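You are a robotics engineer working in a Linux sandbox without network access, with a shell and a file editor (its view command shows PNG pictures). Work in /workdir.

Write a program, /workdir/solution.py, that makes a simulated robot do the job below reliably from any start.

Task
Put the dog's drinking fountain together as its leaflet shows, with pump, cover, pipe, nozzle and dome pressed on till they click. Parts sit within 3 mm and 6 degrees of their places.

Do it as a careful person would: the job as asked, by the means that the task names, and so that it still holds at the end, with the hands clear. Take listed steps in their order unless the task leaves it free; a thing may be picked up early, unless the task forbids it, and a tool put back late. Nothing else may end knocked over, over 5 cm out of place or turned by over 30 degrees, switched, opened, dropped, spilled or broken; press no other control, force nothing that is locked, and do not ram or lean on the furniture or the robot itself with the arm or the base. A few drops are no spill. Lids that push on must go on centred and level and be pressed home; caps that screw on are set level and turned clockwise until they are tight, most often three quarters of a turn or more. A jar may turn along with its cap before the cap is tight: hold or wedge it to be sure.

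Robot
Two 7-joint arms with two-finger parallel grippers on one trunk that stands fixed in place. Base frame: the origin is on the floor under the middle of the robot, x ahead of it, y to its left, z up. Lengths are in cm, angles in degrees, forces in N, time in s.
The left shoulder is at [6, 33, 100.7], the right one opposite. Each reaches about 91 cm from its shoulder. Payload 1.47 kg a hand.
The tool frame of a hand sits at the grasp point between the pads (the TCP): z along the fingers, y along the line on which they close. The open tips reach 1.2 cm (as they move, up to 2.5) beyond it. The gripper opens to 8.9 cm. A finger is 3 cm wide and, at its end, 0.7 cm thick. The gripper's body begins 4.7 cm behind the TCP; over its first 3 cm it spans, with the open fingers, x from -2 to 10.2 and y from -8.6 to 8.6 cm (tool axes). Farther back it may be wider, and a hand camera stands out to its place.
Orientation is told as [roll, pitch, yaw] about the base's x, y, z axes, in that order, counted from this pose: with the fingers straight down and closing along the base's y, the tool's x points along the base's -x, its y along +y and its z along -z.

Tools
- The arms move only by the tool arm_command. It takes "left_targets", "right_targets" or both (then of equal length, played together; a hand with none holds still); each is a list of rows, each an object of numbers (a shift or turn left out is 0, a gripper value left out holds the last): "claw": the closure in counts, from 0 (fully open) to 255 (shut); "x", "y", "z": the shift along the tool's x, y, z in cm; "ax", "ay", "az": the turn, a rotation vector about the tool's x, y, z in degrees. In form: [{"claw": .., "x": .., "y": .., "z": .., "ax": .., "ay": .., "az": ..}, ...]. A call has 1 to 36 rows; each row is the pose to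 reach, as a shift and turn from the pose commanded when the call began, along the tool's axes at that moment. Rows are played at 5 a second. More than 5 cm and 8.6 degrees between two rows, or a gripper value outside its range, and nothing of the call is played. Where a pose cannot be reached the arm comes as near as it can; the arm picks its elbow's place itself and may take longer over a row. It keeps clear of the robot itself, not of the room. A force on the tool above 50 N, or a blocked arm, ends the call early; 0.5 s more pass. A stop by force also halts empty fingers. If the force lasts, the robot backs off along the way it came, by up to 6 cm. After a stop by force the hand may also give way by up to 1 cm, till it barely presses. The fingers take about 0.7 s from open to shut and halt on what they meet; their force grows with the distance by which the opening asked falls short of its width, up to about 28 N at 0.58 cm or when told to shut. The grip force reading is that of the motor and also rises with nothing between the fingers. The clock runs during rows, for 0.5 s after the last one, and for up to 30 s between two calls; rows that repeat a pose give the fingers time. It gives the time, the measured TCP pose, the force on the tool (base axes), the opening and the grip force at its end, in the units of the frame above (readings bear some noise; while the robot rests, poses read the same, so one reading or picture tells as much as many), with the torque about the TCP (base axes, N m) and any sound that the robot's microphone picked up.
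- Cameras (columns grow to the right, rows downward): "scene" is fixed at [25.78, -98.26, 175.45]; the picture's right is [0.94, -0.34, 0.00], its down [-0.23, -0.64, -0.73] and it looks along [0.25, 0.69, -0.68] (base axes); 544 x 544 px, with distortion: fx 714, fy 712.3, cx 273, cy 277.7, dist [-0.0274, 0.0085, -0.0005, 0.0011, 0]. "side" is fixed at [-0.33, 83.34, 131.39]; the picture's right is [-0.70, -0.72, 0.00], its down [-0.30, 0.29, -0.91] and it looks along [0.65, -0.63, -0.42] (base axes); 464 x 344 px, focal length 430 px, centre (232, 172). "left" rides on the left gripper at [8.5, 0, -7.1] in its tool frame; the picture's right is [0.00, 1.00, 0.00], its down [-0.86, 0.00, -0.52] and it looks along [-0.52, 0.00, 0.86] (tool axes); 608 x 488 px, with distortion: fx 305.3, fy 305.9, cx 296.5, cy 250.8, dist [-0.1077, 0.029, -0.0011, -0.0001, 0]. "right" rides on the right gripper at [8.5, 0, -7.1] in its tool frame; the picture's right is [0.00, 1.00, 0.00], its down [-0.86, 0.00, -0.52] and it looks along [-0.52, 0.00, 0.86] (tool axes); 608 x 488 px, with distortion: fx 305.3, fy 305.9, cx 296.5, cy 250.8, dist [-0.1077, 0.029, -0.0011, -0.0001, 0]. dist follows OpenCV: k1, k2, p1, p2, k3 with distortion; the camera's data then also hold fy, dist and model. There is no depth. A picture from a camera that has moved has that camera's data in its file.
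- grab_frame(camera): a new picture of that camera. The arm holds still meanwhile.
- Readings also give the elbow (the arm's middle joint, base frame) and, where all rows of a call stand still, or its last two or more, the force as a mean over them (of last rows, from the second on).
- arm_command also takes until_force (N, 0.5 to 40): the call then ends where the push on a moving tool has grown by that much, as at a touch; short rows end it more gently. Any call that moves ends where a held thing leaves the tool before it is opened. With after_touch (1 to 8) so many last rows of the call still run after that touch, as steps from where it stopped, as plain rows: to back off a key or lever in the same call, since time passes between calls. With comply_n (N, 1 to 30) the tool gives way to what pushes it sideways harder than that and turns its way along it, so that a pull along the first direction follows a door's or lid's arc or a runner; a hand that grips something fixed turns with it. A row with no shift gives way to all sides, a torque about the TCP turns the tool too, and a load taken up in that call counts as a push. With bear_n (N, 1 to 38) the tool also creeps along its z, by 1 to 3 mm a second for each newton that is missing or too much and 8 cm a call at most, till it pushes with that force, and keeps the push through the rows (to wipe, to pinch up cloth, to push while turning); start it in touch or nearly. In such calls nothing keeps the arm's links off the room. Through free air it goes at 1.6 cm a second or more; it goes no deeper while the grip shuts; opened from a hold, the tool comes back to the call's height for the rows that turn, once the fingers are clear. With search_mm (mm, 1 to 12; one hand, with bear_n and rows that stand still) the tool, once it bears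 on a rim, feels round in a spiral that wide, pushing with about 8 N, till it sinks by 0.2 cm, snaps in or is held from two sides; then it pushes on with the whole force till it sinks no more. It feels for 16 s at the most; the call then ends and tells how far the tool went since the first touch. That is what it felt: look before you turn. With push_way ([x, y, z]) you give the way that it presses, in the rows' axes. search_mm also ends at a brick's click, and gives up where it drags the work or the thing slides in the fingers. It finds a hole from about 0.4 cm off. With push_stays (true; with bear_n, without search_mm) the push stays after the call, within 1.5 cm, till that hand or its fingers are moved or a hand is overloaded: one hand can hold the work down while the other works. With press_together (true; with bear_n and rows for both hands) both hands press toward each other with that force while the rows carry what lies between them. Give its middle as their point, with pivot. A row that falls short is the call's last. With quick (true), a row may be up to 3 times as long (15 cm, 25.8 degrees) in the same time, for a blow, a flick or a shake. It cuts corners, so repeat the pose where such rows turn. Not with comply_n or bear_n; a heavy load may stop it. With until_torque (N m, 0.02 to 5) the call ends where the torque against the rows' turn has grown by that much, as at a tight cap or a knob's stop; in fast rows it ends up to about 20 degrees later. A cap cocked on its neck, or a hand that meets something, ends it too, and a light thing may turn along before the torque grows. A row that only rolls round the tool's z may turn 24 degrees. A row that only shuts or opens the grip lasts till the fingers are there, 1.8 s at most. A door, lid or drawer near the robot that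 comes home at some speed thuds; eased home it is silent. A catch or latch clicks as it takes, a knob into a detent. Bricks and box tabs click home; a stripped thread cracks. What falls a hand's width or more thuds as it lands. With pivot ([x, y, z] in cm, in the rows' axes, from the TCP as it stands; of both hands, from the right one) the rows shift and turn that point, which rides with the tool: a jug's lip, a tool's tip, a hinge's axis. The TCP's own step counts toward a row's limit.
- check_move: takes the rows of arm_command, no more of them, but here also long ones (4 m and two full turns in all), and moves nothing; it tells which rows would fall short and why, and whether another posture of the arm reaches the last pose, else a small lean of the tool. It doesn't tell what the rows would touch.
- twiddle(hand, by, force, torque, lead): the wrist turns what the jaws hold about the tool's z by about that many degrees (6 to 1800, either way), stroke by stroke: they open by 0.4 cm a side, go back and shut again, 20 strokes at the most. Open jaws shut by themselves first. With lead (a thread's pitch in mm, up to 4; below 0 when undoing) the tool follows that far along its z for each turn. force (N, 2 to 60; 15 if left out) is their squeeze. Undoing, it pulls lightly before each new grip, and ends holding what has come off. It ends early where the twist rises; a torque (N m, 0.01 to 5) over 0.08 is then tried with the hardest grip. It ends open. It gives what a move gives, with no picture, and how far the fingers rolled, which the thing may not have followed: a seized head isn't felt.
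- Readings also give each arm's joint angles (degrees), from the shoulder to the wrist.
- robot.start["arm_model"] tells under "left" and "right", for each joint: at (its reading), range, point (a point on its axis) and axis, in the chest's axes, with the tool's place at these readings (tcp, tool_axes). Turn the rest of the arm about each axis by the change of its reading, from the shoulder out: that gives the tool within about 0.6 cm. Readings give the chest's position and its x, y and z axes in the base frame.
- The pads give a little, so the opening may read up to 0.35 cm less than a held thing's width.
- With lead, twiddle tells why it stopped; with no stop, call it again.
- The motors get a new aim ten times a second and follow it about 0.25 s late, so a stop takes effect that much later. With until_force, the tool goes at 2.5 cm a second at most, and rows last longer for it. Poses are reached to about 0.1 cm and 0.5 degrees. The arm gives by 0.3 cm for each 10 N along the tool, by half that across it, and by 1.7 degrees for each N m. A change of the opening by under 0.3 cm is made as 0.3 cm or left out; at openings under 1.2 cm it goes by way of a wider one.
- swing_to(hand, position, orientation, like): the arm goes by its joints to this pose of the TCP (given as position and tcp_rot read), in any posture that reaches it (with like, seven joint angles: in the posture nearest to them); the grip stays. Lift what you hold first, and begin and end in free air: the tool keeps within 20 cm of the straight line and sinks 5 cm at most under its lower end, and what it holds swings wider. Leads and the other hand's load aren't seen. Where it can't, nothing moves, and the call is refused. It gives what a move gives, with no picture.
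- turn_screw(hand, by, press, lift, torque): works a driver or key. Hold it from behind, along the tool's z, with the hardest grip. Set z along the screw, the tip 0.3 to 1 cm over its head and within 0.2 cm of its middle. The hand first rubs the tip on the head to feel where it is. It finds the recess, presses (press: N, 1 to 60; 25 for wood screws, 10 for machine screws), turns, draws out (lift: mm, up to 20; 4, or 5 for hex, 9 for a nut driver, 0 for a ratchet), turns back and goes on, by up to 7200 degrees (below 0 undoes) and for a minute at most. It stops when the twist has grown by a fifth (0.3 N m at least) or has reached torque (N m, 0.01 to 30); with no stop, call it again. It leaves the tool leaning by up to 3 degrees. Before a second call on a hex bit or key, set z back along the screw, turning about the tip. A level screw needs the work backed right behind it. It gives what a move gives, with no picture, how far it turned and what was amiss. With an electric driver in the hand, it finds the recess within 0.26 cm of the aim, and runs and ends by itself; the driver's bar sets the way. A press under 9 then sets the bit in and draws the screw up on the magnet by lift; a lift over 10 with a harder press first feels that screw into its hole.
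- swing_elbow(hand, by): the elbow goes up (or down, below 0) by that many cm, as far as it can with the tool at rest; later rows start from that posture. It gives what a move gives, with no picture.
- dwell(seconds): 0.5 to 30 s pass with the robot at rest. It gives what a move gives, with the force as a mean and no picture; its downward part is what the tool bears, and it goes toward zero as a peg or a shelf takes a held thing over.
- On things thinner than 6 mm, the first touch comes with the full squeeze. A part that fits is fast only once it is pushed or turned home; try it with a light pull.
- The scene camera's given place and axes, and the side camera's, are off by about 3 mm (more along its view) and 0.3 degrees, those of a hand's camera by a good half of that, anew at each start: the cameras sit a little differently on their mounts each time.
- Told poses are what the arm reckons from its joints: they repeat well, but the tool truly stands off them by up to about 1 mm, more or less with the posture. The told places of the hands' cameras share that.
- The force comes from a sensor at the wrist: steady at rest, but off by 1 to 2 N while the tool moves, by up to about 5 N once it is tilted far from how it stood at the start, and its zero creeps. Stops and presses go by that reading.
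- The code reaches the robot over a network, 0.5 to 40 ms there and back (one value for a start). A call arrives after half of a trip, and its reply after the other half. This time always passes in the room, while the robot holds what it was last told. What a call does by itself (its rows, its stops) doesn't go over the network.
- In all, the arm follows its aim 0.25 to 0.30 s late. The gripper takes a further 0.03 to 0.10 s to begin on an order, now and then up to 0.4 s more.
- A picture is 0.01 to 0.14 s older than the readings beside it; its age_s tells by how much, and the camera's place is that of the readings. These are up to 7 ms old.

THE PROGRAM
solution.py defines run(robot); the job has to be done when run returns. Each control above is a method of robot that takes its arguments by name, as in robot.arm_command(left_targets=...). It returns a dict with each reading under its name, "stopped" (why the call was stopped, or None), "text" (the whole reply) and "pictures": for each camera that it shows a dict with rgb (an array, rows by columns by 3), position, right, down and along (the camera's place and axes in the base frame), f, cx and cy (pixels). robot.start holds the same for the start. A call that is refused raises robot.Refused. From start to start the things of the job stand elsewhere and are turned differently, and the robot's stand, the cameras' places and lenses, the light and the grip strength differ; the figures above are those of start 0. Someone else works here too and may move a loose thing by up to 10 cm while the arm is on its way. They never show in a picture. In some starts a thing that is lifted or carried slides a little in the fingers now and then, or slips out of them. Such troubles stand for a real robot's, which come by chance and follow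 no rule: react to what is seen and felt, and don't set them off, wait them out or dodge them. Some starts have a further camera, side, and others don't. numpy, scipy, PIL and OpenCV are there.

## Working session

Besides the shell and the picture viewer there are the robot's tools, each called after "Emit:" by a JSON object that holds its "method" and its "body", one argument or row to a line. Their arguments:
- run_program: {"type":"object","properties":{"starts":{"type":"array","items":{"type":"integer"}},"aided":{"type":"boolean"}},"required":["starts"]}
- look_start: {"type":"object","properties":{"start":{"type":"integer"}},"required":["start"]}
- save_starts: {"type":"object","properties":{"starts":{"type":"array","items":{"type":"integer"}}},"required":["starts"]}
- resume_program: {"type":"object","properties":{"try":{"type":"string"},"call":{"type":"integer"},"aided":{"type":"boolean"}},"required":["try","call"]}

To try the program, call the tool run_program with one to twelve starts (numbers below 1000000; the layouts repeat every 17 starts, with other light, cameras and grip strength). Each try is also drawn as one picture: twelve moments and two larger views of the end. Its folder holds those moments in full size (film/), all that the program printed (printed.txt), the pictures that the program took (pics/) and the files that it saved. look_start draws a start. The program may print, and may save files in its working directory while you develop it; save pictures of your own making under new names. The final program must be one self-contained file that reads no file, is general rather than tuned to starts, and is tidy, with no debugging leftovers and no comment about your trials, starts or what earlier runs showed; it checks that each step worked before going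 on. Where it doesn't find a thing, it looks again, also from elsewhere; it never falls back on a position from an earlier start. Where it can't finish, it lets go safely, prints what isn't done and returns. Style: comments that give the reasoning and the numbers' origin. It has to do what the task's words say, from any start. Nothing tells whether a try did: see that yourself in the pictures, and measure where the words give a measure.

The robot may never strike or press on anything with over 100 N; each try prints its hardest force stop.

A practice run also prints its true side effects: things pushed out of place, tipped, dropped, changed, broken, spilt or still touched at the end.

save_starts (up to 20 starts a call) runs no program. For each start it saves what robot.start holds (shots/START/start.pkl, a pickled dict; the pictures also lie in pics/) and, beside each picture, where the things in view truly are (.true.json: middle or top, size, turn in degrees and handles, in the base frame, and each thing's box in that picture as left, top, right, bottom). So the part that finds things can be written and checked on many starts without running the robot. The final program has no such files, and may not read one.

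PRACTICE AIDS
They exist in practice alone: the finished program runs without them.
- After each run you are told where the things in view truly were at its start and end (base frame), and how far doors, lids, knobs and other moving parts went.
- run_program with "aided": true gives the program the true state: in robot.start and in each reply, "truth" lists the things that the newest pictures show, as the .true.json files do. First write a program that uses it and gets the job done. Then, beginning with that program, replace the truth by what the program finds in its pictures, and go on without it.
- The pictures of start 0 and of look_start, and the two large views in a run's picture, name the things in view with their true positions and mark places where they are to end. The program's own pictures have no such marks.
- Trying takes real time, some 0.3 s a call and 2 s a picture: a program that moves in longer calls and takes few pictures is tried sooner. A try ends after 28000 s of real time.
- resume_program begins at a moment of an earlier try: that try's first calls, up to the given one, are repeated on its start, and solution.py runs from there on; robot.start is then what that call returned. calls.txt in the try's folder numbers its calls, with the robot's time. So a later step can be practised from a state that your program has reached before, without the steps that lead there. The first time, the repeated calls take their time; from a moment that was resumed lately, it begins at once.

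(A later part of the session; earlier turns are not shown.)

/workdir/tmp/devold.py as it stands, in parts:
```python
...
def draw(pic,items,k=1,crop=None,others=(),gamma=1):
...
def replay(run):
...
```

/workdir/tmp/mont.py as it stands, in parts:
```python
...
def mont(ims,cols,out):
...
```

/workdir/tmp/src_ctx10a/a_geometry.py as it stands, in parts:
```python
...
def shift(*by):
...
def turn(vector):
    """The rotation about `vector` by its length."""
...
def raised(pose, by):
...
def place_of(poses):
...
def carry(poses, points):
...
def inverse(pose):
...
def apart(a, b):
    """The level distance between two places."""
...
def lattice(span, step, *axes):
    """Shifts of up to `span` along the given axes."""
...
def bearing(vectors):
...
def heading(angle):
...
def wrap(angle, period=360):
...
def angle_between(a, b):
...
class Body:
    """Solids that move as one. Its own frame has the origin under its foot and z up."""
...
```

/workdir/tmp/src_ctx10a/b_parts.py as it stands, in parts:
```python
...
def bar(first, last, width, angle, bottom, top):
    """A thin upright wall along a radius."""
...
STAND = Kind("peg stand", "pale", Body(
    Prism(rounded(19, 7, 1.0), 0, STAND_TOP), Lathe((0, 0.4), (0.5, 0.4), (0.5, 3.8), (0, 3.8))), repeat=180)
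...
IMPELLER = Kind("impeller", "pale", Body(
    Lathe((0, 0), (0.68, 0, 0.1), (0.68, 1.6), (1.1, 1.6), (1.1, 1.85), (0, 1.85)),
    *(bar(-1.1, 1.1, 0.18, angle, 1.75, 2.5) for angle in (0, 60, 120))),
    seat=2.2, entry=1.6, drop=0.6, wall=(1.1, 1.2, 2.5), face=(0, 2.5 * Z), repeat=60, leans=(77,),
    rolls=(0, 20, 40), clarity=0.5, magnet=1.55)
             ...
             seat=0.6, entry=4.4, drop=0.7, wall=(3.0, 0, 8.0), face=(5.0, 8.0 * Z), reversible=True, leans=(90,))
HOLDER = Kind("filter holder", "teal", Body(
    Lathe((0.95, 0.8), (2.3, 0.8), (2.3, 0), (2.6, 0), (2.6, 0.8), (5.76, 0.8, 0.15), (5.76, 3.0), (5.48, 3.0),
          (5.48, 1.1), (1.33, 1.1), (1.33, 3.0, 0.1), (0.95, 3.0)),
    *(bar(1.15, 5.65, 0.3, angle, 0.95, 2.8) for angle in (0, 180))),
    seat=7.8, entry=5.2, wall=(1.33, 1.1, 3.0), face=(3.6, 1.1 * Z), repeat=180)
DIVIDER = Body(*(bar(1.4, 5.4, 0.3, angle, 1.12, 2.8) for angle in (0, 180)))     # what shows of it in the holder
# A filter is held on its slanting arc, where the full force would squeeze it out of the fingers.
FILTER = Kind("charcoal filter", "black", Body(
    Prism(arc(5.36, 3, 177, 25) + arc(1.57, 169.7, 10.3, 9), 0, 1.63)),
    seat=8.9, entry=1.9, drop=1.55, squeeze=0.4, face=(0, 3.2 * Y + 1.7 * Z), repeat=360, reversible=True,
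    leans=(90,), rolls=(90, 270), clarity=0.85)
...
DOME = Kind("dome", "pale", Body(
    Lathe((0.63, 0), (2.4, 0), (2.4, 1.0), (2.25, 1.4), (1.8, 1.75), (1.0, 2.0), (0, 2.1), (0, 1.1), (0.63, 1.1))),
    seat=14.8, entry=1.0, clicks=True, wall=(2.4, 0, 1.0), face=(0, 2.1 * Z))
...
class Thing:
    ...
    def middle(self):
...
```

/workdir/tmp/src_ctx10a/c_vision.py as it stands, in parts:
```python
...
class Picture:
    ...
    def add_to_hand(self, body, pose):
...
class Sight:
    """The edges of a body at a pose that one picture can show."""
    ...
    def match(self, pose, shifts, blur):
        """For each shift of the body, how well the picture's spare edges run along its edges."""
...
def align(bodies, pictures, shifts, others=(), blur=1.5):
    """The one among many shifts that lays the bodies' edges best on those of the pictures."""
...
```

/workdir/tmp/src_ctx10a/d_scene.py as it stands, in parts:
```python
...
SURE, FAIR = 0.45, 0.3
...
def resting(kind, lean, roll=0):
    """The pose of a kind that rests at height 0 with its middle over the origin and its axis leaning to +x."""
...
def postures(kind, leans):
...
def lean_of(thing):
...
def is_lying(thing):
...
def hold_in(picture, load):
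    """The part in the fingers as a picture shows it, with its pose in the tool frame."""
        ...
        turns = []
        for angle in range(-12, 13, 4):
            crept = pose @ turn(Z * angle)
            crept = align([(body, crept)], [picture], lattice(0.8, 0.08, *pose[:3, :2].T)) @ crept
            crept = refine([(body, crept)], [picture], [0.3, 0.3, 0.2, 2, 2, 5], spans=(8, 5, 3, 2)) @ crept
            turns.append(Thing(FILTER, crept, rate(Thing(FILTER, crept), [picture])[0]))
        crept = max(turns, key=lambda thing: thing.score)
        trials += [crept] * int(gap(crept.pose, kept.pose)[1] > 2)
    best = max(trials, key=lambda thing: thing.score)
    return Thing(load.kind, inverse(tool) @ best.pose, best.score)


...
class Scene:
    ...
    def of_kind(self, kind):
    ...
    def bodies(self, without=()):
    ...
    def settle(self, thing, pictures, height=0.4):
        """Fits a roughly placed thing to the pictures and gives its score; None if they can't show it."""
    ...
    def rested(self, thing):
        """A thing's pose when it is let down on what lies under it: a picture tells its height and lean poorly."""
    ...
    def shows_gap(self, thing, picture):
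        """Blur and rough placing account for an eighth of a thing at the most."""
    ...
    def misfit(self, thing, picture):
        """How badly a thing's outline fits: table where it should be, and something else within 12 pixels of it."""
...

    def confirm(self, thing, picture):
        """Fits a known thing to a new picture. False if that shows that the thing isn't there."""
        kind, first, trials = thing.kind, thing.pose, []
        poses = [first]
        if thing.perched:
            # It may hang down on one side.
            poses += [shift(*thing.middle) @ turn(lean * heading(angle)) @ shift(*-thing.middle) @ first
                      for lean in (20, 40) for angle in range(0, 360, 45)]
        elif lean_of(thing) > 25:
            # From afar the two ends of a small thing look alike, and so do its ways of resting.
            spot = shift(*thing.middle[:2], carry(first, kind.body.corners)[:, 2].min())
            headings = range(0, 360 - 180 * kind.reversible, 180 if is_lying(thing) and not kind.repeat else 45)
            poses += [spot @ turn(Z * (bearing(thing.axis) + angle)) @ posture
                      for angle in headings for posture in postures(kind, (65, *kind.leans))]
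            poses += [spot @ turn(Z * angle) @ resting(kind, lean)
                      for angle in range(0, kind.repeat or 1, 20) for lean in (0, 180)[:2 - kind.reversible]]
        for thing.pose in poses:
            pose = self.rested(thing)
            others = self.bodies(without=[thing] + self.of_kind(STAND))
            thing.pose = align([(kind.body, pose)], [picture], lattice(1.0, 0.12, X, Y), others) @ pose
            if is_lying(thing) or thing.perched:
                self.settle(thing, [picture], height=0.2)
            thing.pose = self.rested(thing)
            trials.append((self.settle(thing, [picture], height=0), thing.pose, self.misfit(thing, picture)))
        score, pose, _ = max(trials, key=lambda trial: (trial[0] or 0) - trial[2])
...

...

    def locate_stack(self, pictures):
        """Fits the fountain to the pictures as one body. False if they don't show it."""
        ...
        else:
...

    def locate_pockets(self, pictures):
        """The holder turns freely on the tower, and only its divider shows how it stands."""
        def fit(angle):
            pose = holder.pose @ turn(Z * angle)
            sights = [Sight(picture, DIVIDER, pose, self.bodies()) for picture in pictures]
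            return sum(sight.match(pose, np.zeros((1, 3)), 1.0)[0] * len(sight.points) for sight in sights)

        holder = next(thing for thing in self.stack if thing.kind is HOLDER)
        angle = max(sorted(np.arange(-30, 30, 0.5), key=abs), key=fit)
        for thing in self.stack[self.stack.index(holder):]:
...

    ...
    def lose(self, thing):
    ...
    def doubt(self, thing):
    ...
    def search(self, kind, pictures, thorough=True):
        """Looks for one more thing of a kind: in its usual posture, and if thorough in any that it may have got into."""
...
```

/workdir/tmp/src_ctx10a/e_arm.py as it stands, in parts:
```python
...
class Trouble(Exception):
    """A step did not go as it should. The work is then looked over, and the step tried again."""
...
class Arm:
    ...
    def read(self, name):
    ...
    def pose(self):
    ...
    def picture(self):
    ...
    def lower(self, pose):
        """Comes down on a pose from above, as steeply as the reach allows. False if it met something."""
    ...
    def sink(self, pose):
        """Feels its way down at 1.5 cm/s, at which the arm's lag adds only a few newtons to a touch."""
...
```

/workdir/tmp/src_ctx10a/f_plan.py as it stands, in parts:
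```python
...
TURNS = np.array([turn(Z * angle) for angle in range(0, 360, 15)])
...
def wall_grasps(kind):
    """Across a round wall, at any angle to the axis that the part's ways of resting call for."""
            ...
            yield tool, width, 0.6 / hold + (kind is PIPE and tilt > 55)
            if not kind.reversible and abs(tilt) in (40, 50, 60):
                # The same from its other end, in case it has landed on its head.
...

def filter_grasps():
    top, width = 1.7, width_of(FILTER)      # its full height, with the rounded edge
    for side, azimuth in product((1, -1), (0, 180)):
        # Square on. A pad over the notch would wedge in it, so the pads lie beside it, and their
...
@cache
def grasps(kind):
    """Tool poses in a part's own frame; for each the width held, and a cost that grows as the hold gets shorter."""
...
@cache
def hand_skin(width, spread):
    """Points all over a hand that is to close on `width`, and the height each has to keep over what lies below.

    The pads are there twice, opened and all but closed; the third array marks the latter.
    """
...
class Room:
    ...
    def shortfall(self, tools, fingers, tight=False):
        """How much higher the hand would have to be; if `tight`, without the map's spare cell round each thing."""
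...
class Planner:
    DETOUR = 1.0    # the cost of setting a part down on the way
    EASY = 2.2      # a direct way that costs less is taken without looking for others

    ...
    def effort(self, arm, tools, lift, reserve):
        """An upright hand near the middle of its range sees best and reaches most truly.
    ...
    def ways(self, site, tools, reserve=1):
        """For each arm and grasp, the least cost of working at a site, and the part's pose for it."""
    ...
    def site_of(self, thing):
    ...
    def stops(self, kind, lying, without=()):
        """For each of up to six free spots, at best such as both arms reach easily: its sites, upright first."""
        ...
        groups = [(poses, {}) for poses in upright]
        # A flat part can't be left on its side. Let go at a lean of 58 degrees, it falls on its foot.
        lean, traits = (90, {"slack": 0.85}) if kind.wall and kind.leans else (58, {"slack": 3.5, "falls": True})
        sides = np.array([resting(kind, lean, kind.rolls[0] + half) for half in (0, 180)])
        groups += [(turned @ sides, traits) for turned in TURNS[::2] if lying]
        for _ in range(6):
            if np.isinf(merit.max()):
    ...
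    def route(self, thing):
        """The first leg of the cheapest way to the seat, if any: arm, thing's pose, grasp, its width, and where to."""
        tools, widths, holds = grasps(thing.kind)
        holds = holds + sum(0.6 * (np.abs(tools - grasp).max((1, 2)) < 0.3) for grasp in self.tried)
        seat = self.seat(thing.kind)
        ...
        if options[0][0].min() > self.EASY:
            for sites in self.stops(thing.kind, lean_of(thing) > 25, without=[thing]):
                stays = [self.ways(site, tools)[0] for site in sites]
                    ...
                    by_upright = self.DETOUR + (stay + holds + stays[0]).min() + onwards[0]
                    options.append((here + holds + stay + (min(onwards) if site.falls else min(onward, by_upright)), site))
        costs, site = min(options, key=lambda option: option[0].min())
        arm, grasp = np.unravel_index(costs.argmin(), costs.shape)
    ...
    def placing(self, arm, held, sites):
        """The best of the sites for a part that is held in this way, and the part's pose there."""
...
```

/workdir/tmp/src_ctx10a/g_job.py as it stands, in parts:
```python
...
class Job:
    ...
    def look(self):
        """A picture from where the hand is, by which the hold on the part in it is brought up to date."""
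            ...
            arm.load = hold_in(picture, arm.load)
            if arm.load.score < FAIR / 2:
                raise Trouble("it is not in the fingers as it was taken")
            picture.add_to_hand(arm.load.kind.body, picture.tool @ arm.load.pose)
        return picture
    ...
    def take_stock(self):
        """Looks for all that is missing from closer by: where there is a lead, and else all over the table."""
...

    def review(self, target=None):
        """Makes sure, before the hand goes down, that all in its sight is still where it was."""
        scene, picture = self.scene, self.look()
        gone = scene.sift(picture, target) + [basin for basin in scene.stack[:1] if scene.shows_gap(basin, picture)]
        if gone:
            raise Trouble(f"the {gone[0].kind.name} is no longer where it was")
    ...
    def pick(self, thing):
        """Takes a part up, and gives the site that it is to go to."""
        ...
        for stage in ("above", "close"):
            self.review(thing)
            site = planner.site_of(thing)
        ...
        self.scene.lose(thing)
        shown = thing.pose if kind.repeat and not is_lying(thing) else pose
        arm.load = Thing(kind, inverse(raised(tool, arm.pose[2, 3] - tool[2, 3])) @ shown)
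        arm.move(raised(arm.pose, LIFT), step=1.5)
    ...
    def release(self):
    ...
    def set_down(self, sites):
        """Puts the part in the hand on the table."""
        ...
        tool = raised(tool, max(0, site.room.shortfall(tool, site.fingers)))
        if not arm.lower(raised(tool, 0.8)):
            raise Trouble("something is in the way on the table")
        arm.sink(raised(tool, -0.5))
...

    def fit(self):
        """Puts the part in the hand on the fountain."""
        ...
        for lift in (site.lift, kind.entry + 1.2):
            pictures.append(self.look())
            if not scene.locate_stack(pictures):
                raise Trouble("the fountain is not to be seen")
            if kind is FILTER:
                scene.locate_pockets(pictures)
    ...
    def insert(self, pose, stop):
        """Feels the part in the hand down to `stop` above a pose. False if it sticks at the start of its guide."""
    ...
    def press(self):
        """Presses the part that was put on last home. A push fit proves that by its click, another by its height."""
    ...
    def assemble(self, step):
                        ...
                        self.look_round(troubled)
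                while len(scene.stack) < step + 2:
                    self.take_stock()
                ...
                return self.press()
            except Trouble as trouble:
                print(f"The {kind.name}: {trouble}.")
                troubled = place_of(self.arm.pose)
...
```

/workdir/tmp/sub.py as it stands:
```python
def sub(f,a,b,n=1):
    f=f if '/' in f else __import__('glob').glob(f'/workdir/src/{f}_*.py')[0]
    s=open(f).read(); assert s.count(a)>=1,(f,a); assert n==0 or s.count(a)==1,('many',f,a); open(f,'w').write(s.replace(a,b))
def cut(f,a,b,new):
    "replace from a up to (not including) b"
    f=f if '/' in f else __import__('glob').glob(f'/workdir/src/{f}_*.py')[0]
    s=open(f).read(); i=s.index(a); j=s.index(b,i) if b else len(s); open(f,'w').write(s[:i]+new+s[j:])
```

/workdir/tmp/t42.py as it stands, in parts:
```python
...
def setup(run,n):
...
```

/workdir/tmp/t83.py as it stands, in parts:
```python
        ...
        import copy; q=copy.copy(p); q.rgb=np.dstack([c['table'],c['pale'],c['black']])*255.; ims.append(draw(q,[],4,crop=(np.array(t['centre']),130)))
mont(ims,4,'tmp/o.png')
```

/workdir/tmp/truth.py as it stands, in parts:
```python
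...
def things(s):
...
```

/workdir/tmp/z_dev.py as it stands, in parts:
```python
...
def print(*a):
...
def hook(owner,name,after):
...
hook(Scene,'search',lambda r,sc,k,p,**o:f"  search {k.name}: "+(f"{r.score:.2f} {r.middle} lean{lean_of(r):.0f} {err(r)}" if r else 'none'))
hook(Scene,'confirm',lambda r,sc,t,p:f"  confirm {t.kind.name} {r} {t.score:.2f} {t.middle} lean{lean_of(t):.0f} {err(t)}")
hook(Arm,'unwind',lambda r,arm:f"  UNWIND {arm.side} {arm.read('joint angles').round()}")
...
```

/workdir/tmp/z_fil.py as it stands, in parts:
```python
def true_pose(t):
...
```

```bash
cd /workdir; cat > tmp/t85.py <<'EOF'
from t42 import *
get,p,sc,load,arms,pl=setup('027_start141',75)
th=Thing(DOME,shift(81.14,19.87,sc.level)@resting(DOME,180)); sc.loose.append(th)
tools,w,h=grasps(DOME); site=pl.site_of(th); here,poses=pl.ways(site,tools)
a=np.array([angle_between(t[:3,2],-Z) for t in tools])
print([ (round(x),round(c,1)) for x,c in zip(a,here.min(0)) if np.isfinite(c)])
for sites in pl.stops(DOME,True,[th]):
    st=np.min([pl.ways(s,tools)[0] for s in sites[1:]],0); print(place_of(sites[0].poses[0]),(here+st).min(1),st.min(1),pl.ways(sites[0],tools)[0].min(1))
ims=[]
for run in ('027_start141','027_start134','027_start138'):
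    get=replay(run); L=get.L
    ns=[d['n'] for d in L if d['load'] and d['load'][0][0]=='charcoal filter' and 'filter holder' in [s[0] for s in d['stack'][-2:]] and apart(place_of(d['tool']),place_of(d['stack'][0][1]))<17 and d['tool'][2,3]>86.8]
    for n in ns[::3][-2:]:
        p,sc,load,T=get(n); t=[t for t in T if t['name']=='filter holder'][0]
        ims.append(draw(p,[(DIVIDER,true_pose(t))],2,crop=(np.array(t['centre']),210),gamma=0.7)); cv2.putText(ims[-1],run[-3:]+' '+str(n),(5,20),0,.6,(0,255,255),2)
mont(ims,3,'tmp/o.png')
EOF
python3 tmp/t85.py
```

```text
[]
[51.75 -0.25 73.99] [inf inf] [3.06 3.05] [0.02 0.01]
[51.75 -9.25 73.99] [inf inf] [3.07 3.05] [0.01 0.01]
[50.5   8.75 73.99] [inf inf] [3.04 3.07] [0. 0.]
[ 51.75 -18.25  73.99] [inf inf] [3.07 3.07] [0.01 0.01]
[60.75 -8.5  73.99] [inf inf] [3.06 3.05] [0.02 0.01]
[ 60.75 -17.5   73.99] [inf inf] [3.39 3.08] [0.39 0.  ]
```

View /workdir/tmp/o.png

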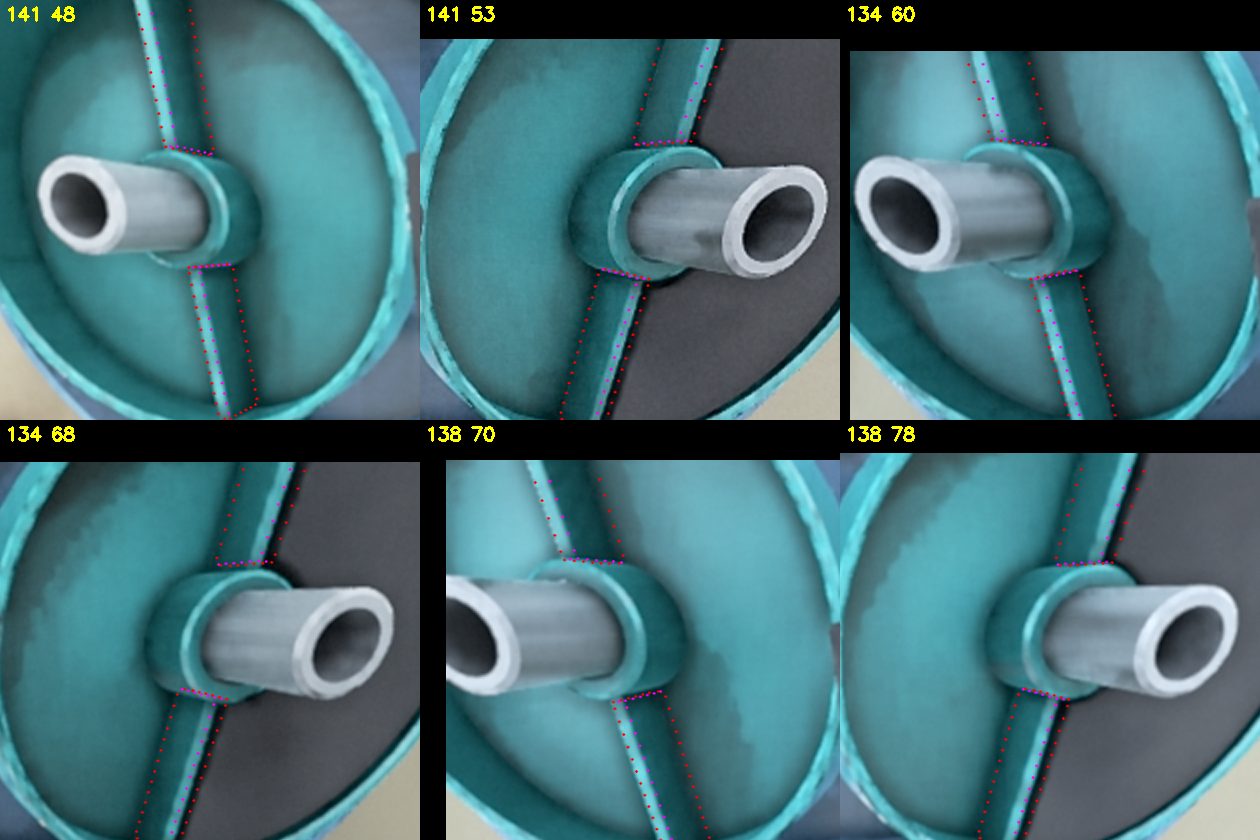

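```bash
cd /workdir; cat > tmp/t86.py <<'EOF'
from t42 import *
data=[]
for s in (134,136,137,138,139,141,142,144):
    run=f'027_start{s}'; get=replay(run); L=get.L
    ns=[d['n'] for d in L if d['load'] and d['load'][0][0]=='charcoal filter' and 'filter holder' in [s[0] for s in d['stack'][-2:]] and apart(place_of(d['tool']),place_of(d['stack'][0][1]))<17 and d['tool'][2,3]>86.8]
    for n in ns:
        p,sc,load,T=get(n); t=[t for t in T if t['name']=='filter holder']
        if not t: continue
        load=hold_in(p,load); p.add_to_hand(load.kind.body,p.tool@load.pose)
        h=[x for x in sc.stack if x.kind is HOLDER][0]
        if Sight(p,DIVIDER,h.pose,sc.bodies()).share<0.45: continue
        sc.locate_stack([p]); y=wrap(t[0]['yaw']-bearing(h.pose[:3,0]),180)
        data.append((s,n,p,sc,h.pose@turn(Z*y)))
print(len(data))
for w in (0.16,0.2,0.25,0.3):
    o=''
    for top in (2.5,2.6,2.7,2.8):
        D=Body(*(bar(1.4,5.4,w,a,1.12,top) for a in (0,180)))
        o+=f" {np.mean([Sight(p,D,P,sc.bodies([t for t in sc.stack if t.kind in (HOLDER,FILTER)])).match(P,np.zeros((1,3)),1.0)[0] for _,_,p,sc,P in data]):.2f}"
    print(w,o)
for w,top,lat in ((0.3,2.8,0),(0.3,2.8,0.16),(0.25,2.7,0),(0.25,2.7,0.16),(0.2,2.6,0),(0.2,2.6,.16)):
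    D=Body(*(bar(1.4,5.4,w,a,1.12,top) for a in (0,180))); E=[]
    for _,_,p,sc,P in data:
        def fit(a):
            Q=P@turn(Z*a); s=Sight(p,D,Q,sc.bodies([t for t in sc.stack if t.kind is HOLDER])); return s.match(Q,lattice(lat,0.02,Q[:3,1]),1.0).max()*len(s.points)
        E.append(max(np.arange(-8,8,.5),key=fit))
    print(w,top,lat,np.array(E),np.std(E).round(2))
EOF
python3 tmp/t86.py
```

```text
17
0.16  0.42 0.44 0.45 0.44
0.2  0.43 0.45 0.45 0.43
0.25  0.44 0.45 0.44 0.42
0.3  0.45 0.46 0.44 0.42
0.3 2.8 0 [ 1.  -2.5  1.5 -2.5  0.  -3.   2.  -2.5  0.5 -3.5  0.5 -3.   3.  -3.   3.5 -3.   2.5] 2.4
0.3 2.8 0.16 [-0.5  0.5  0.  -0.5 -0.5 -1.5  0.   0.   0.5 -3.   0.5 -1.   0.5  0.   0.  -1.   0. ] 0.87
0.25 2.7 0 [ 0.  -4.   0.  -2.  -0.5 -2.5  4.  -4.   2.5 -3.   0.  -2.   1.5 -5.   3.5 -1.5  4. ] 2.77
0.25 2.7 0.16 [-0.5 -4.   0.   1.  -0.5 -0.5  0.  -4.   0.5 -0.5  2.5 -1.   0.   0.5  0.5 -1.  -0.5] 1.53
0.2 2.6 0 [-0.5 -3.  -0.5 -1.  -1.5 -3.5  3.  -3.5  1.5 -4.   2.5 -1.   0.5  5.   5.5 -4.   3.5] 3.02
0.2 2.6 0.16 [-0.5 -4.  -0.5  1.   0.   0.5  1.  -3.5  2.  -4.   0.5 -2.5  1.  -1.5 -2.  -2.   3.5] 2.08
```

```bash
cd /workdir; python3 - <<'EOF'
s=open('tmp/t86.py').read()
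s=s[:s.index('for w in')]+'''
for w,top,lat,blur in ((0.3,2.8,0.2,1.0),(0.3,2.8,0.2,1.5),(0.3,2.8,.2,2.5),(0.3,2.7,0.2,1.5),(0.3,2.7,0.2,2.5),(0.3,2.6,0.2,1.5)):
    D=Body(*(bar(1.4,5.4,w,a,1.12,top) for a in (0,180))); E=[]
    for _,_,p,sc,P in data:
        def fit(a):
            Q=P@turn(Z*a); s=Sight(p,D,Q,sc.bodies()); return s.match(Q,lattice(lat,0.02,Q[:3,1]),blur).max()*len(s.points)
        E.append(max(np.arange(-8,8,.5),key=fit))
    print(w,top,blur,np.array(E),np.std(E).round(2))
'''
open('tmp/t87.py','w').write(s)
EOF
python3 tmp/t87.py; cat > tmp/t85.py <<'EOF'
from t42 import *
get,p,sc,load,arms,pl=setup('027_start141',75)
th=Thing(DOME,shift(81.14,19.87,sc.level)@resting(DOME,180)); sc.loose.append(th)
tools,w,h=grasps(DOME); site=pl.site_of(th)
a=np.array([angle_between(t[:3,2],-Z) for t in tools])
for k in np.flatnonzero(a>100):
    H=site.poses@tools[k]; e=np.array([pl.effort(arm,H,5,-0.8) for arm in arms]).min(0); s=site.room.shortfall(H,site.fingers)
    print(round(a[k]),round(tools[k][2,0],1),f"{np.isfinite(e).sum()} {s[np.isfinite(e)].min() if np.isfinite(e).any() else 9:.2f} {s.min():.2f}",end=' | ')
EOF
python3 tmp/t85.py
```

```text
17
0.3 2.8 1.0 [-0.5  1.   0.5  1.  -0.5 -1.   0.   0.5  1.  -0.5  0.5 -0.5  3.   0.   0.  -1.   0. ] 0.94
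0.3 2.8 1.5 [-0.5  1.5  0.5  1.  -0.5 -1.   0.   0.5  1.  -0.5  0.5 -0.5  3.   0.   0.  -1.   0. ] 0.97
0.3 2.8 2.5 [ 0.   1.5  1.   1.   0.  -1.  -1.5  0.5  1.5 -0.5  0.5 -0.5  3.5  1.5  1.5  0.5  0. ] 1.15
0.3 2.7 1.5 [-0.5  0.   0.5  1.  -0.5  0.   0.   0.   1.  -0.5  0.5 -0.5  3.   0.   0.   0.5  0. ] 0.82
0.3 2.7 2.5 [ 0.   2.   0.5  1.  -0.5 -1.  -1.5  0.5  1.5 -0.5  0.5 -0.5  2.5  1.5  2.   0.5  0. ] 1.1
0.3 2.6 1.5 [-1.  -6.5  0.5  0.5 -0.5 -7.   6.  -7.5  1.   1.   1.   1.5  2.5 -2.5  4.  -7.   7.5] 4.35
140 -0.6 9 1.41 -0.20 | 140 -0.6 9 2.01 0.40 | 140 -0.6 9 2.81 1.20 | 140 -0.6 9 1.47 -0.20 | 140 -0.6 9 2.07 0.40 | 140 -0.6 9 2.87 1.20 | 140 -0.6 9 0.96 -0.65 | 140 -0.6 9 1.41 -0.20 | 140 -0.6 9 2.01 0.40 | 140 -0.6 9 2.81 1.20 | 140 -0.6 9 0.56 -1.05 | 140 -0.6 9 0.96 -0.65 | 140 -0.6 9 1.41 -0.20 | 140 -0.6 9 2.01 0.40 | 140 -0.6 9 2.81 1.20 | 130 -0.8 9 3.35 0.49 | 130 -0.8 9 4.15 1.29 | 130 -0.8 9 2.75 -0.20 | 130 -0.8 9 3.35 0.40 | 130 -0.8 9 4.15 1.20 | 130 -0.8 9 2.69 -0.20 | 130 -0.8 9 3.29 0.40 | 130 -0.8 9 4.09 1.20 | 130 -0.8 10 1.90 -1.05 | 130 -0.8 9 2.30 -0.65 | 130 -0.8 9 2.75 -0.20 | 130 -0.8 9 3.35 0.40 | 130 -0.8 9 4.15 1.20 | 120 -0.9 9 4.01 1.47 | 120 -0.9 9 4.81 2.27 | 120 -0.9 9 3.98 1.47 | 120 -0.9 9 4.78 2.27 | 120 -0.9 9 3.38 0.87 | 120 -0.9 9 3.98 1.47 | 120 -0.9 9 4.78 2.27 | 120 -0.9 9 2.47 -1.04 | 120 -0.9 9 2.87 -0.64 | 120 -0.9 9 3.32 -0.19 | 120 -0.9 9 3.92 0.41 | 120 -0.9 9 4.72 1.21 | 140 0.6 8 1.41 -0.20 | 140 0.6 8 2.01 0.40 | 140 0.6 8 2.81 1.20 | 140 0.6 8 1.47 -0.20 | 140 0.6 8 2.07 0.40 | 140 0.6 8 2.87 1.20 | 140 0.6 8 0.96 -0.65 | 140 0.6 8 1.41 -0.20 | 140 0.6 8 2.01 0.40 | 140 0.6 8 2.81 1.20 | 140 0.6 8 0.56 -1.05 | 140 0.6 8 0.96 -0.65 | 140 0.6 8 1.41 -0.20 | 140 0.6 8 2.01 0.40 | 140 0.6 8 2.81 1.20 | 130 0.8 8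 3.35 1.25 | 130 0.8 8 4.15 2.05 | 130 0.8 8 2.75 0.65 | 130 0.8 8 3.35 1.25 | 130 0.8 8 4.15 2.05 | 130 0.8 8 2.69 0.65 | 130 0.8 8 3.29 1.25 | 130 0.8 8 4.09 2.05 | 130 0.8 9 1.90 -0.20 | 130 0.8 8 2.30 0.20 | 130 0.8 8 2.75 0.65 | 130 0.8 8 3.35 1.25 | 130 0.8 8 4.15 2.05 | 120 0.9 8 4.01 3.76 | 120 0.9 8 4.81 4.56 | 120 0.9 8 3.98 3.76 | 120 0.9 8 4.78 4.56 | 120 0.9 8 3.38 3.16 | 120 0.9 8 3.98 3.76 | 120 0.9 8 4.78 4.56 | 120 0.9 8 2.58 2.31 | 120 0.9 8 2.98 2.71 | 120 0.9 8 3.43 3.16 | 120 0.9 8 4.03 3.76 | 120 0.9 8 4.83 4.56 | 
```

```bash
cd /workdir; cat > tmp/ed.py <<'EOF'
from sub import *
sub('b','1.12, 2.8) for angle','1.12, 2.7) for angle')
cut('d','''        def fit(angle):''','''        holder = next(''','''        def fit(angle):
            # Its place is known to 0.1 cm, which must not pass for a turn.
            pose = holder.pose @ turn(Z * angle)
            sights = [Sight(picture, DIVIDER, pose, self.bodies()) for picture in pictures]
            return sum(sight.match(pose, lattice(0.2, 0.02, pose[:3, 1]), 1.5).max() * len(sight.points) for sight in sights)

''')
cut('d','''    def confirm(self''','''    def locate_stack''','''    def variants(self, thing):
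        """The poses that a thing may truly be in, as far as it has been seen."""
        kind, poses = thing.kind, [thing.pose]
        if thing.perched:
            # It may hang down on one side.
            poses += [shift(*thing.middle) @ turn(lean * heading(angle)) @ shift(*-thing.middle) @ thing.pose
                      for lean in (20, 40) for angle in range(0, 360, 45)]
        elif lean_of(thing) > 25:
            # From afar the two ends of a small thing look alike, and so do its ways of resting. It may also be propped up.
            spot = shift(*thing.middle[:2], carry(thing.pose, kind.body.corners)[:, 2].min())
            headings = range(0, 360 - 180 * kind.reversible, 180 if is_lying(thing) and not kind.repeat else 45)
            poses += [spot @ turn(Z * (bearing(thing.axis) + angle)) @ posture
                      for angle in headings for posture in postures(kind, (65, *kind.leans))]
            poses += [spot @ turn(Z * angle) @ resting(kind, lean)
                      for angle in range(0, kind.repeat or 1, 20) for lean in (0, 180)[:2 - kind.reversible]]
        return poses

    def confirm(self, thing, picture, again=False):
        """Fits a known thing to a new picture. False if that shows that the thing isn't there.

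        When it is seen `again`, from so near that the hand shades it, only a gap counts against it.
        """
        kind, first, trials = thing.kind, thing.pose, []
        for thing.pose in [first] if again else self.variants(thing):
            pose = self.rested(thing)
            others = self.bodies(without=[thing] + self.of_kind(STAND))
            thing.pose = align([(kind.body, pose)], [picture], lattice(1.0, 0.12, X, Y), others) @ pose
            if (is_lying(thing) or thing.perched) and not again:
                self.settle(thing, [picture], height=0.2)
            thing.pose = self.rested(thing)
            score = self.settle(thing, [picture], height=0)
            unusual = all(abs(lean_of(thing) - lean) > 1 for lean in (0, 180, *kind.leans)) and not thing.perched
            trials.append(((score or 0) - self.misfit(thing, picture) - 0.15 * unusual, score, thing.pose))
        _, score, pose = max(trials, key=lambda trial: trial[0])
        thing.score = score or 0
        thing.pose = pose if thing.score > FAIR else first
        return thing.score > FAIR or (again or score is None) and not self.shows_gap(thing, picture)

    def sift(self, picture, target=None, again=False):
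        """Gives up the loose things that a picture shows to have left, and seeks them in it. Gives those things."""
        gone = [thing for thing in self.loose if (thing is target or self.shows_gap(thing, picture))
                and not self.confirm(thing, picture, again and thing is target)]
        for thing in gone:
            self.doubt(thing)
        for thing in gone:
            self.search(thing.kind, [picture])
        return gone

''')
sub('d','''    best = max(trials, key=lambda thing: thing.score)
    return Thing(load.kind''','''    best = max((thing for thing in trials if thing is kept or thing.score > FAIR - 0.05), key=lambda thing: thing.score)
    return Thing(load.kind''')
sub('g','''            if arm.load.score < FAIR / 2:
                raise Trouble("it is not in the fingers as it was taken")
''','')
sub('g','''            pictures.append(self.look())
''','''            pictures.append(self.look())
            if arm.load.score < FAIR / 2:
                raise Trouble("it is not in the fingers as it was taken")
''')
sub('g','def review(self, target=None):','def review(self, target=None, again=False):')
sub('g','''        gone = scene.sift(picture, target) + [basin for basin in scene.stack[:1] if scene.shows_gap(basin, picture)]
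''','''        gone = scene.sift(picture, target, again) + [basin for basin in scene.stack[:1] if scene.shows_gap(basin, picture)]
''')
sub('g','self.review(thing)','self.review(thing, again=stage == "close")')
sub('g','''        shown = thing.pose if kind.repeat and not is_lying(thing) else pose
''','''        # The turn of its vanes helps to see it in the hand; but a place on its side is laid out for the grasp's own turn.
        shown = thing.pose if kind.repeat and onward.poses[0, 2, 2] > 0.9 else pose
''')
cut('g','''        if not arm.lower(raised(tool, 0.8)):
            raise Trouble("something is in''','''    def fit(self)''','''        as_planned = arm.lower(raised(tool, 0.8))
        if as_planned:
            arm.sink(raised(tool, -0.5))
        thing = Thing(arm.load.kind, pose)
        self.scene.loose.insert(0, thing)
        if site.falls or not as_planned:
            self.scene.lose(thing)
        self.release()

''')
cut('g','''                while len(scene.stack) < step + 2:''','''            except Trouble as trouble:
                print(f"The {kind''','''                # The longest way, for a part that has landed on its head, has three stops on the table.
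                for _ in range(4):
                    if len(scene.stack) < step + 2:
                        self.take_stock()
                        if not scene.of_kind(kind):
                            raise Trouble("it is nowhere to be seen")
                        site = self.pick(scene.of_kind(kind)[0])
                        self.fit() if site.is_seat else self.set_down([site])
                    if len(scene.stack) == step + 2:
                        return self.press()
                raise Trouble("it is still on its way")
''')
sub('f','abs(tilt) in (40, 50, 60):','abs(tilt) in (0, 40, 50, 60):')
sub('f','''        groups += [(turned @ sides, traits) for turned in TURNS[::2] if lying]
''','''        if lying:
            groups += [(turned @ sides, traits) for turned in TURNS[::2]]
            groups += [(TURNS @ resting(kind, 180), {})] * (not kind.reversible)
''')
sub('f','''                    options.append((here + holds + stay + (min(onwards) if site.falls else min(onward, by_upright)), site))
''','''                    onward = min(onwards) if site.falls else min(onward, by_upright)
                    options.append((here + holds + stay + min(onward, self.AIMLESS), site))
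''')
sub('f','''    EASY = 2.2''','''    AIMLESS = 20.0  # the cost of merely bringing a part out into the open, to see from there
    EASY = 2.2''')
sub('../tmp/z_dev.py',"hook(Scene,'confirm',lambda r,sc,t,p:","hook(Scene,'confirm',lambda r,sc,t,p,*a:")
EOF
(cd tmp; python3 ed.py); cat >> tmp/t85.py <<'EOF'
import time; t0=time.time()
r=pl.route(th); print(r and (r[0].side,angle_between((r[1]@r[2])[:3,2],-Z),r[4].poses[0][:3,2:],r[4].falls),time.time()-t0)
EOF
python3 tmp/t85.py | tail -3 | cut -c 1500-; python3 tmp/t85.py | tail -2; awk 'length>125{print FILENAME": "FNR": "length}' src/*.py
```

```text
| 130 0.8 8 2.69 0.65 | 130 0.8 8 3.29 1.25 | 130 0.8 8 4.09 2.05 | 130 0.8 9 1.90 -0.20 | 130 0.8 8 2.30 0.20 | 130 0.8 8 2.75 0.65 | 130 0.8 8 3.35 1.25 | 130 0.8 8 4.15 2.05 | 120 0.9 8 4.01 3.76 | 120 0.9 8 4.81 4.56 | 120 0.9 8 3.98 3.76 | 120 0.9 8 4.78 4.56 | 120 0.9 8 3.38 3.16 | 120 0.9 8 3.98 3.76 | 120 0.9 8 4.78 4.56 | 120 0.9 8 2.58 2.31 | 120 0.9 8 2.98 2.71 | 120 0.9 8 3.43 3.16 | 120 0.9 8 4.03 3.76 | 120 0.9 8 4.83 4.56 | None 7.5588133335113525
180 -0.0 0 9.00 -1.05 | 180 -0.0 0 9.00 -0.65 | 180 -0.0 0 9.00 -0.20 | 180 -0.0 0 9.00 0.40 | 180 -0.0 0 9.00 1.20 | 140 -0.6 9 1.41 -0.20 | 140 -0.6 9 2.01 0.40 | 140 -0.6 9 2.81 1.20 | 140 -0.6 9 1.47 -0.20 | 140 -0.6 9 2.07 0.40 | 140 -0.6 9 2.87 1.20 | 140 -0.6 9 0.96 -0.65 | 140 -0.6 9 1.41 -0.20 | 140 -0.6 9 2.01 0.40 | 140 -0.6 9 2.81 1.20 | 140 -0.6 9 0.56 -1.05 | 140 -0.6 9 0.96 -0.65 | 140 -0.6 9 1.41 -0.20 | 140 -0.6 9 2.01 0.40 | 140 -0.6 9 2.81 1.20 | 130 -0.8 9 3.35 0.49 | 130 -0.8 9 4.15 1.29 | 130 -0.8 9 2.75 -0.20 | 130 -0.8 9 3.35 0.40 | 130 -0.8 9 4.15 1.20 | 130 -0.8 9 2.69 -0.20 | 130 -0.8 9 3.29 0.40 | 130 -0.8 9 4.09 1.20 | 130 -0.8 10 1.90 -1.05 | 130 -0.8 9 2.30 -0.65 | 130 -0.8 9 2.75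 -0.20 | 130 -0.8 9 3.35 0.40 | 130 -0.8 9 4.15 1.20 | 120 -0.9 9 4.01 1.47 | 120 -0.9 9 4.81 2.27 | 120 -0.9 9 3.98 1.47 | 120 -0.9 9 4.78 2.27 | 120 -0.9 9 3.38 0.87 | 120 -0.9 9 3.98 1.47 | 120 -0.9 9 4.78 2.27 | 120 -0.9 9 2.47 -1.04 | 120 -0.9 9 2.87 -0.64 | 120 -0.9 9 3.32 -0.19 | 120 -0.9 9 3.92 0.41 | 120 -0.9 9 4.72 1.21 | 140 0.6 8 1.41 -0.20 | 140 0.6 8 2.01 0.40 | 140 0.6 8 2.81 1.20 | 140 0.6 8 1.47 -0.20 | 140 0.6 8 2.07 0.40 | 140 0.6 8 2.87 1.20 | 140 0.6 8 0.96 -0.65 | 140 0.6 8 1.41 -0.20 | 140 0.6 8 2.01 0.40 | 140 0.6 8 2.81 1.20 | 140 0.6 8 0.56 -1.05 | 140 0.6 8 0.96 -0.65 | 140 0.6 8 1.41 -0.20 | 140 0.6 8 2.01 0.40 | 140 0.6 8 2.81 1.20 | 130 0.8 8 3.35 1.25 | 130 0.8 8 4.15 2.05 | 130 0.8 8 2.75 0.65 | 130 0.8 8 3.35 1.25 | 130 0.8 8 4.15 2.05 | 130 0.8 8 2.69 0.65 | 130 0.8 8 3.29 1.25 | 130 0.8 8 4.09 2.05 | 130 0.8 9 1.90 -0.20 | 130 0.8 8 2.30 0.20 | 130 0.8 8 2.75 0.65 | 130 0.8 8 3.35 1.25 | 130 0.8 8 4.15 2.05 | 120 0.9 8 4.01 3.76 | 120 0.9 8 4.81 4.56 | 120 0.9 8 3.98 3.76 | 120 0.9 8 4.78 4.56 | 120 0.9 8 3.38 3.16 | 120 0.9 8 3.98 3.76 | 120 0.9 8 4.78 4.56 | 120 0.9 8 2.58 2.31 | 120 0.9 8 2.98 2.71 | 120 0.9 8 3.43 3.16 | 120 0.9 8 4.03 3.76 | 120 0.9 8 4.83 4.56 | None 7.930805206298828
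```

```bash
cd /workdir; cat > tmp/ed.py <<'EOF'
from sub import *
cut('f','''            if not kind.reversible and abs(tilt)''','''

def filter_grasps''','')
cut('f','''def grasps(kind):''','''

@cache
def hand_skin''','''def grasps(kind, toppled):
    """Tool poses in a part's own frame; for each the width held, and a cost that grows as the hold gets shorter."""
    found = list(wall_grasps(kind) if kind.wall else filter_grasps())
    if toppled and not kind.reversible:
        # The same from its other end, in case it has landed on its head.
        found += [(shift(0, 0, sum(kind.wall[1:])) @ turn(Y * 180) @ tool, *rest) for tool, *rest in found]
    return tuple(np.array(column) for column in zip(*found))
''')
sub('f','''        tools, widths, holds = grasps(thing.kind)
''','''        toppled = bool(lean_of(thing) > 25)
        tools, widths, holds = grasps(thing.kind, toppled)
''')
sub('f','self.stops(thing.kind, lean_of(thing) > 25, without=[thing])','self.stops(thing.kind, toppled, without=[thing])')
EOF
(cd tmp; python3 ed.py); cat > tmp/t85.py <<'EOF'
from t42 import *
import time
def show(p): return f"{place_of(p)} tilt{angle_between(p[:3,2],-Z):.0f} az{bearing(p[:3,0]):.0f} up{p[2,0]:.1f}"
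def chain(pl,sc,th):
  for _ in range(5):
    t0=time.time(); r=pl.route(th)
    if not r: print('NO ROUTE'); return
    arm,pose,g,w,site=r; s,q=pl.placing(arm,inverse(g),[site]); tool=q@g
    print(' ',th.kind.name,arm.side,show(pose@g),'->','seat' if site.is_seat else ('falls' if site.falls else ''),f'lean{angle_between(q[:3,2],Z):.0f}',show(tool),f'short{site.room.shortfall(tool,site.fingers):.1f} {time.time()-t0:.0f}s')
    if site.is_seat: return
    th.pose=q if not site.falls else shift(*place_of(q)[:2],sc.level)@resting(th.kind,0)
get,p,sc,load,arms,pl=setup('027_start141',75)
th=Thing(DOME,shift(81.14,19.87,sc.level)@resting(DOME,180)); sc.loose.append(th); chain(pl,sc,th)
get,p,sc,load,arms,pl=setup('027_start143',24)
th=sc.of_kind(IMPELLER)[0]; chain(pl,sc,th); print()
th.pose=shift(60,-5,sc.level)@resting(IMPELLER,180); chain(pl,sc,th)
EOF
python3 tmp/t85.py; sed -n '/def wall_grasps/,/def filter_grasps/p' src/f_plan.py
```

```text
  dome left [81.3  19.87 76.89] tilt19 az0 up0.3 ->  lean180 [50.64  8.67 76.89] tilt19 az-30 up0.3 short-0.2 10s
  dome right [50.5   8.75 77.1 ] tilt0 az45 up0.0 ->  lean180 [ 60.75 -17.5   77.1 ] tilt0 az15 up0.0 short-0.7 9s
  dome right [ 60.75 -17.5   77.1 ] tilt0 az15 up0.0 ->  lean180 [ 60.75 -17.5   77.1 ] tilt0 az15 up0.0 short-0.7 8s
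  dome right [ 60.75 -17.5   77.1 ] tilt0 az15 up0.0 ->  lean180 [ 60.75 -17.5   77.1 ] tilt0 az15 up0.0 short-0.7 7s
  dome right [ 60.75 -17.5   77.1 ] tilt0 az15 up0.0 ->  lean180 [ 60.75 -17.5   77.1 ] tilt0 az15 up0.0 short-0.7 7s
  impeller left [47.37 26.81 77.24] tilt27 az-102 up-0.5 ->  lean0 [57.91 54.01 76.9 ] tilt50 az15 up0.8 short-0.1 10s
  impeller left [59.75 54.5  77.86] tilt0 az15 up0.0 -> seat lean0 [66.83  9.61 80.06] tilt0 az-15 up-0.0 short0.4 1s

  impeller left [58.79 -5.32 76.97] tilt60 az15 up0.9 ->  lean90 [51.85 50.78 76.38] tilt30 az-60 up-0.5 short0.6 10s
  impeller left [50.28 53.5  77.03] tilt30 az120 up-0.5 ->  lean0 [57.91 54.01 76.72] tilt60 az15 up0.9 short-0.1 9s
  impeller left [59.75 54.5  77.86] tilt0 az15 up0.0 -> seat lean0 [66.83  9.61 80.06] tilt0 az-15 up-0.0 short0.4 1s
def wall_grasps(kind):
    """Across a round wall, at any angle to the axis that the part's ways of resting call for."""
    (_, bottom, top), width = kind.wall, width_of(kind)
    tilts = [10, 19, 27, 33, 40, 50, 60] + [75, 90] * bool(kind.leans)
    for tilt, ahead, depth in product([0, *tilts, *np.negative(tilts)], (0, 0.25, 0.5, 0.9), (0.75, 1.15, 1.6, 2.2, 3)):
        tool = shift(ahead * np.sign(tilt), 0, 0) @ leaning(0, tilt) @ shift(0, 0, -tip_of(width))
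        tool = lowered_to(top - depth, tool, width)
        # The part may turn out to stand 0.3 cm off, either way.
        hold = hold_of(pad_outline(tool, width), (-0.3, 0.3), bottom, top)
        if hold > 0.45 and (tilt or not ahead):
            # From 55 degrees on the camera sees the pipe end on, and could not tell how it leans.
            yield tool, width, 0.6 / hold + (kind is PIPE and tilt > 55)


def filter_grasps():
```

```bash
cd /workdir; sed -i 's/(58, {"slack": 3.5/(60, {"slack": 3.5/; s/lean of 58 degrees/lean of 60 degrees/' src/f_plan.py; python3 tmp/t85.py | head -4; sed -n '/def stops/,/def placing/p' src/f_plan.py
```

```text
  dome left [81.3  19.87 76.89] tilt19 az0 up0.3 ->  lean180 [50.64  8.67 76.89] tilt19 az-30 up0.3 short-0.2 9s
  dome right [49.75  8.   76.67] tilt60 az45 up0.9 -> falls lean60 [ 53.48 -19.25  76.64] tilt60 az-30 up-0.9 short3.2 7s
  dome left [ 52.5  -18.68  76.5 ] tilt0 az-45 up0.0 -> seat lean0 [68.47  9.21 91.31] tilt0 az-15 up0.0 short-3.7 1s
  impeller left [47.37 26.81 77.24] tilt27 az-102 up-0.5 ->  lean0 [57.91 54.01 76.9 ] tilt50 az15 up0.8 short-0.1 9s
    def stops(self, kind, lying, without=()):
        """For each of up to six free spots, at best such as both arms reach easily: its sites, upright first."""
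        scene, room = self.scene, Room(self.scene, without=without)
        free = room_in(scene.top() & (room.heights <= scene.level + 0.01))
        farther = np.max([apart(GRID, arm.shoulder) for arm in self.arms], 0)
        merit = np.where(free > kind.body.reach + 2, np.minimum(free, kind.body.reach + 6) - 0.15 * farther, -np.inf)
        # The heading of a filter, or of a part on its side, decides how it can be taken up again.
        upright = [TURNS @ resting(kind, 0)] if kind.wall else TURNS[:, None] @ resting(kind, 0)
        groups = [(poses, {}) for poses in upright]
        # A flat part can't be left on its side. Let go at a lean of 60 degrees, it falls on its foot.
        lean, traits = (90, {"slack": 0.85}) if kind.wall and kind.leans else (60, {"slack": 3.5, "falls": True})
        sides = np.array([resting(kind, lean, kind.rolls[0] + half) for half in (0, 180)])
        if lying:
            groups += [(turned @ sides, traits) for turned in TURNS[::2]]
            groups += [(TURNS @ resting(kind, 180), {})] * (not kind.reversible)
        for _ in range(6):
            if np.isinf(merit.max()):
                return
            spot = GRID[np.unravel_index(merit.argmax(), merit.shape)]
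            merit[apart(GRID, spot) < 9] = -np.inf
            yield [Site(room, shift(*spot, scene.level) @ poses, (width_of(kind), PICK_GAP), **traits)
                   for poses, traits in groups]

    def route(self, thing):
        """The first leg of the cheapest way to the seat, if any: arm, thing's pose, grasp, its width, and where to."""
        toppled = bool(lean_of(thing) > 25)
        tools, widths, holds = grasps(thing.kind, toppled)
        holds = holds + sum(0.6 * (np.abs(tools - grasp).max((1, 2)) < 0.3) for grasp in self.tried)
        seat = self.seat(thing.kind)
        (here, poses), there = self.ways(self.site_of(thing), tools), self.ways(seat, tools)[0]
        if np.isinf(here.min()):
            here, poses = self.ways(self.site_of(thing), tools, reserve=-0.8)
        options = [(here + holds + there, seat)]
        if options[0][0].min() > self.EASY:
            for sites in self.stops(thing.kind, toppled, without=[thing]):
                stays = [self.ways(site, tools)[0] for site in sites]
                onwards = [np.inf if site.falls else self.DETOUR + (stay + holds + there).min()
                           for site, stay in zip(sites, stays)]
                for site, stay, onward in zip(sites, stays, onwards):
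                    by_upright = self.DETOUR + (stay + holds + stays[0]).min() + onwards[0]
                    onward = min(onwards) if site.falls else min(onward, by_upright)
                    options.append((here + holds + stay + min(onward, self.AIMLESS), site))
        costs, site = min(options, key=lambda option: option[0].min())
        arm, grasp = np.unravel_index(costs.argmin(), costs.shape)
        if np.isinf(costs.min()):
            return None
        return self.arms[arm], poses[arm, grasp], tools[grasp], widths[grasp], site

    def placing(self, arm, held, sites):
```

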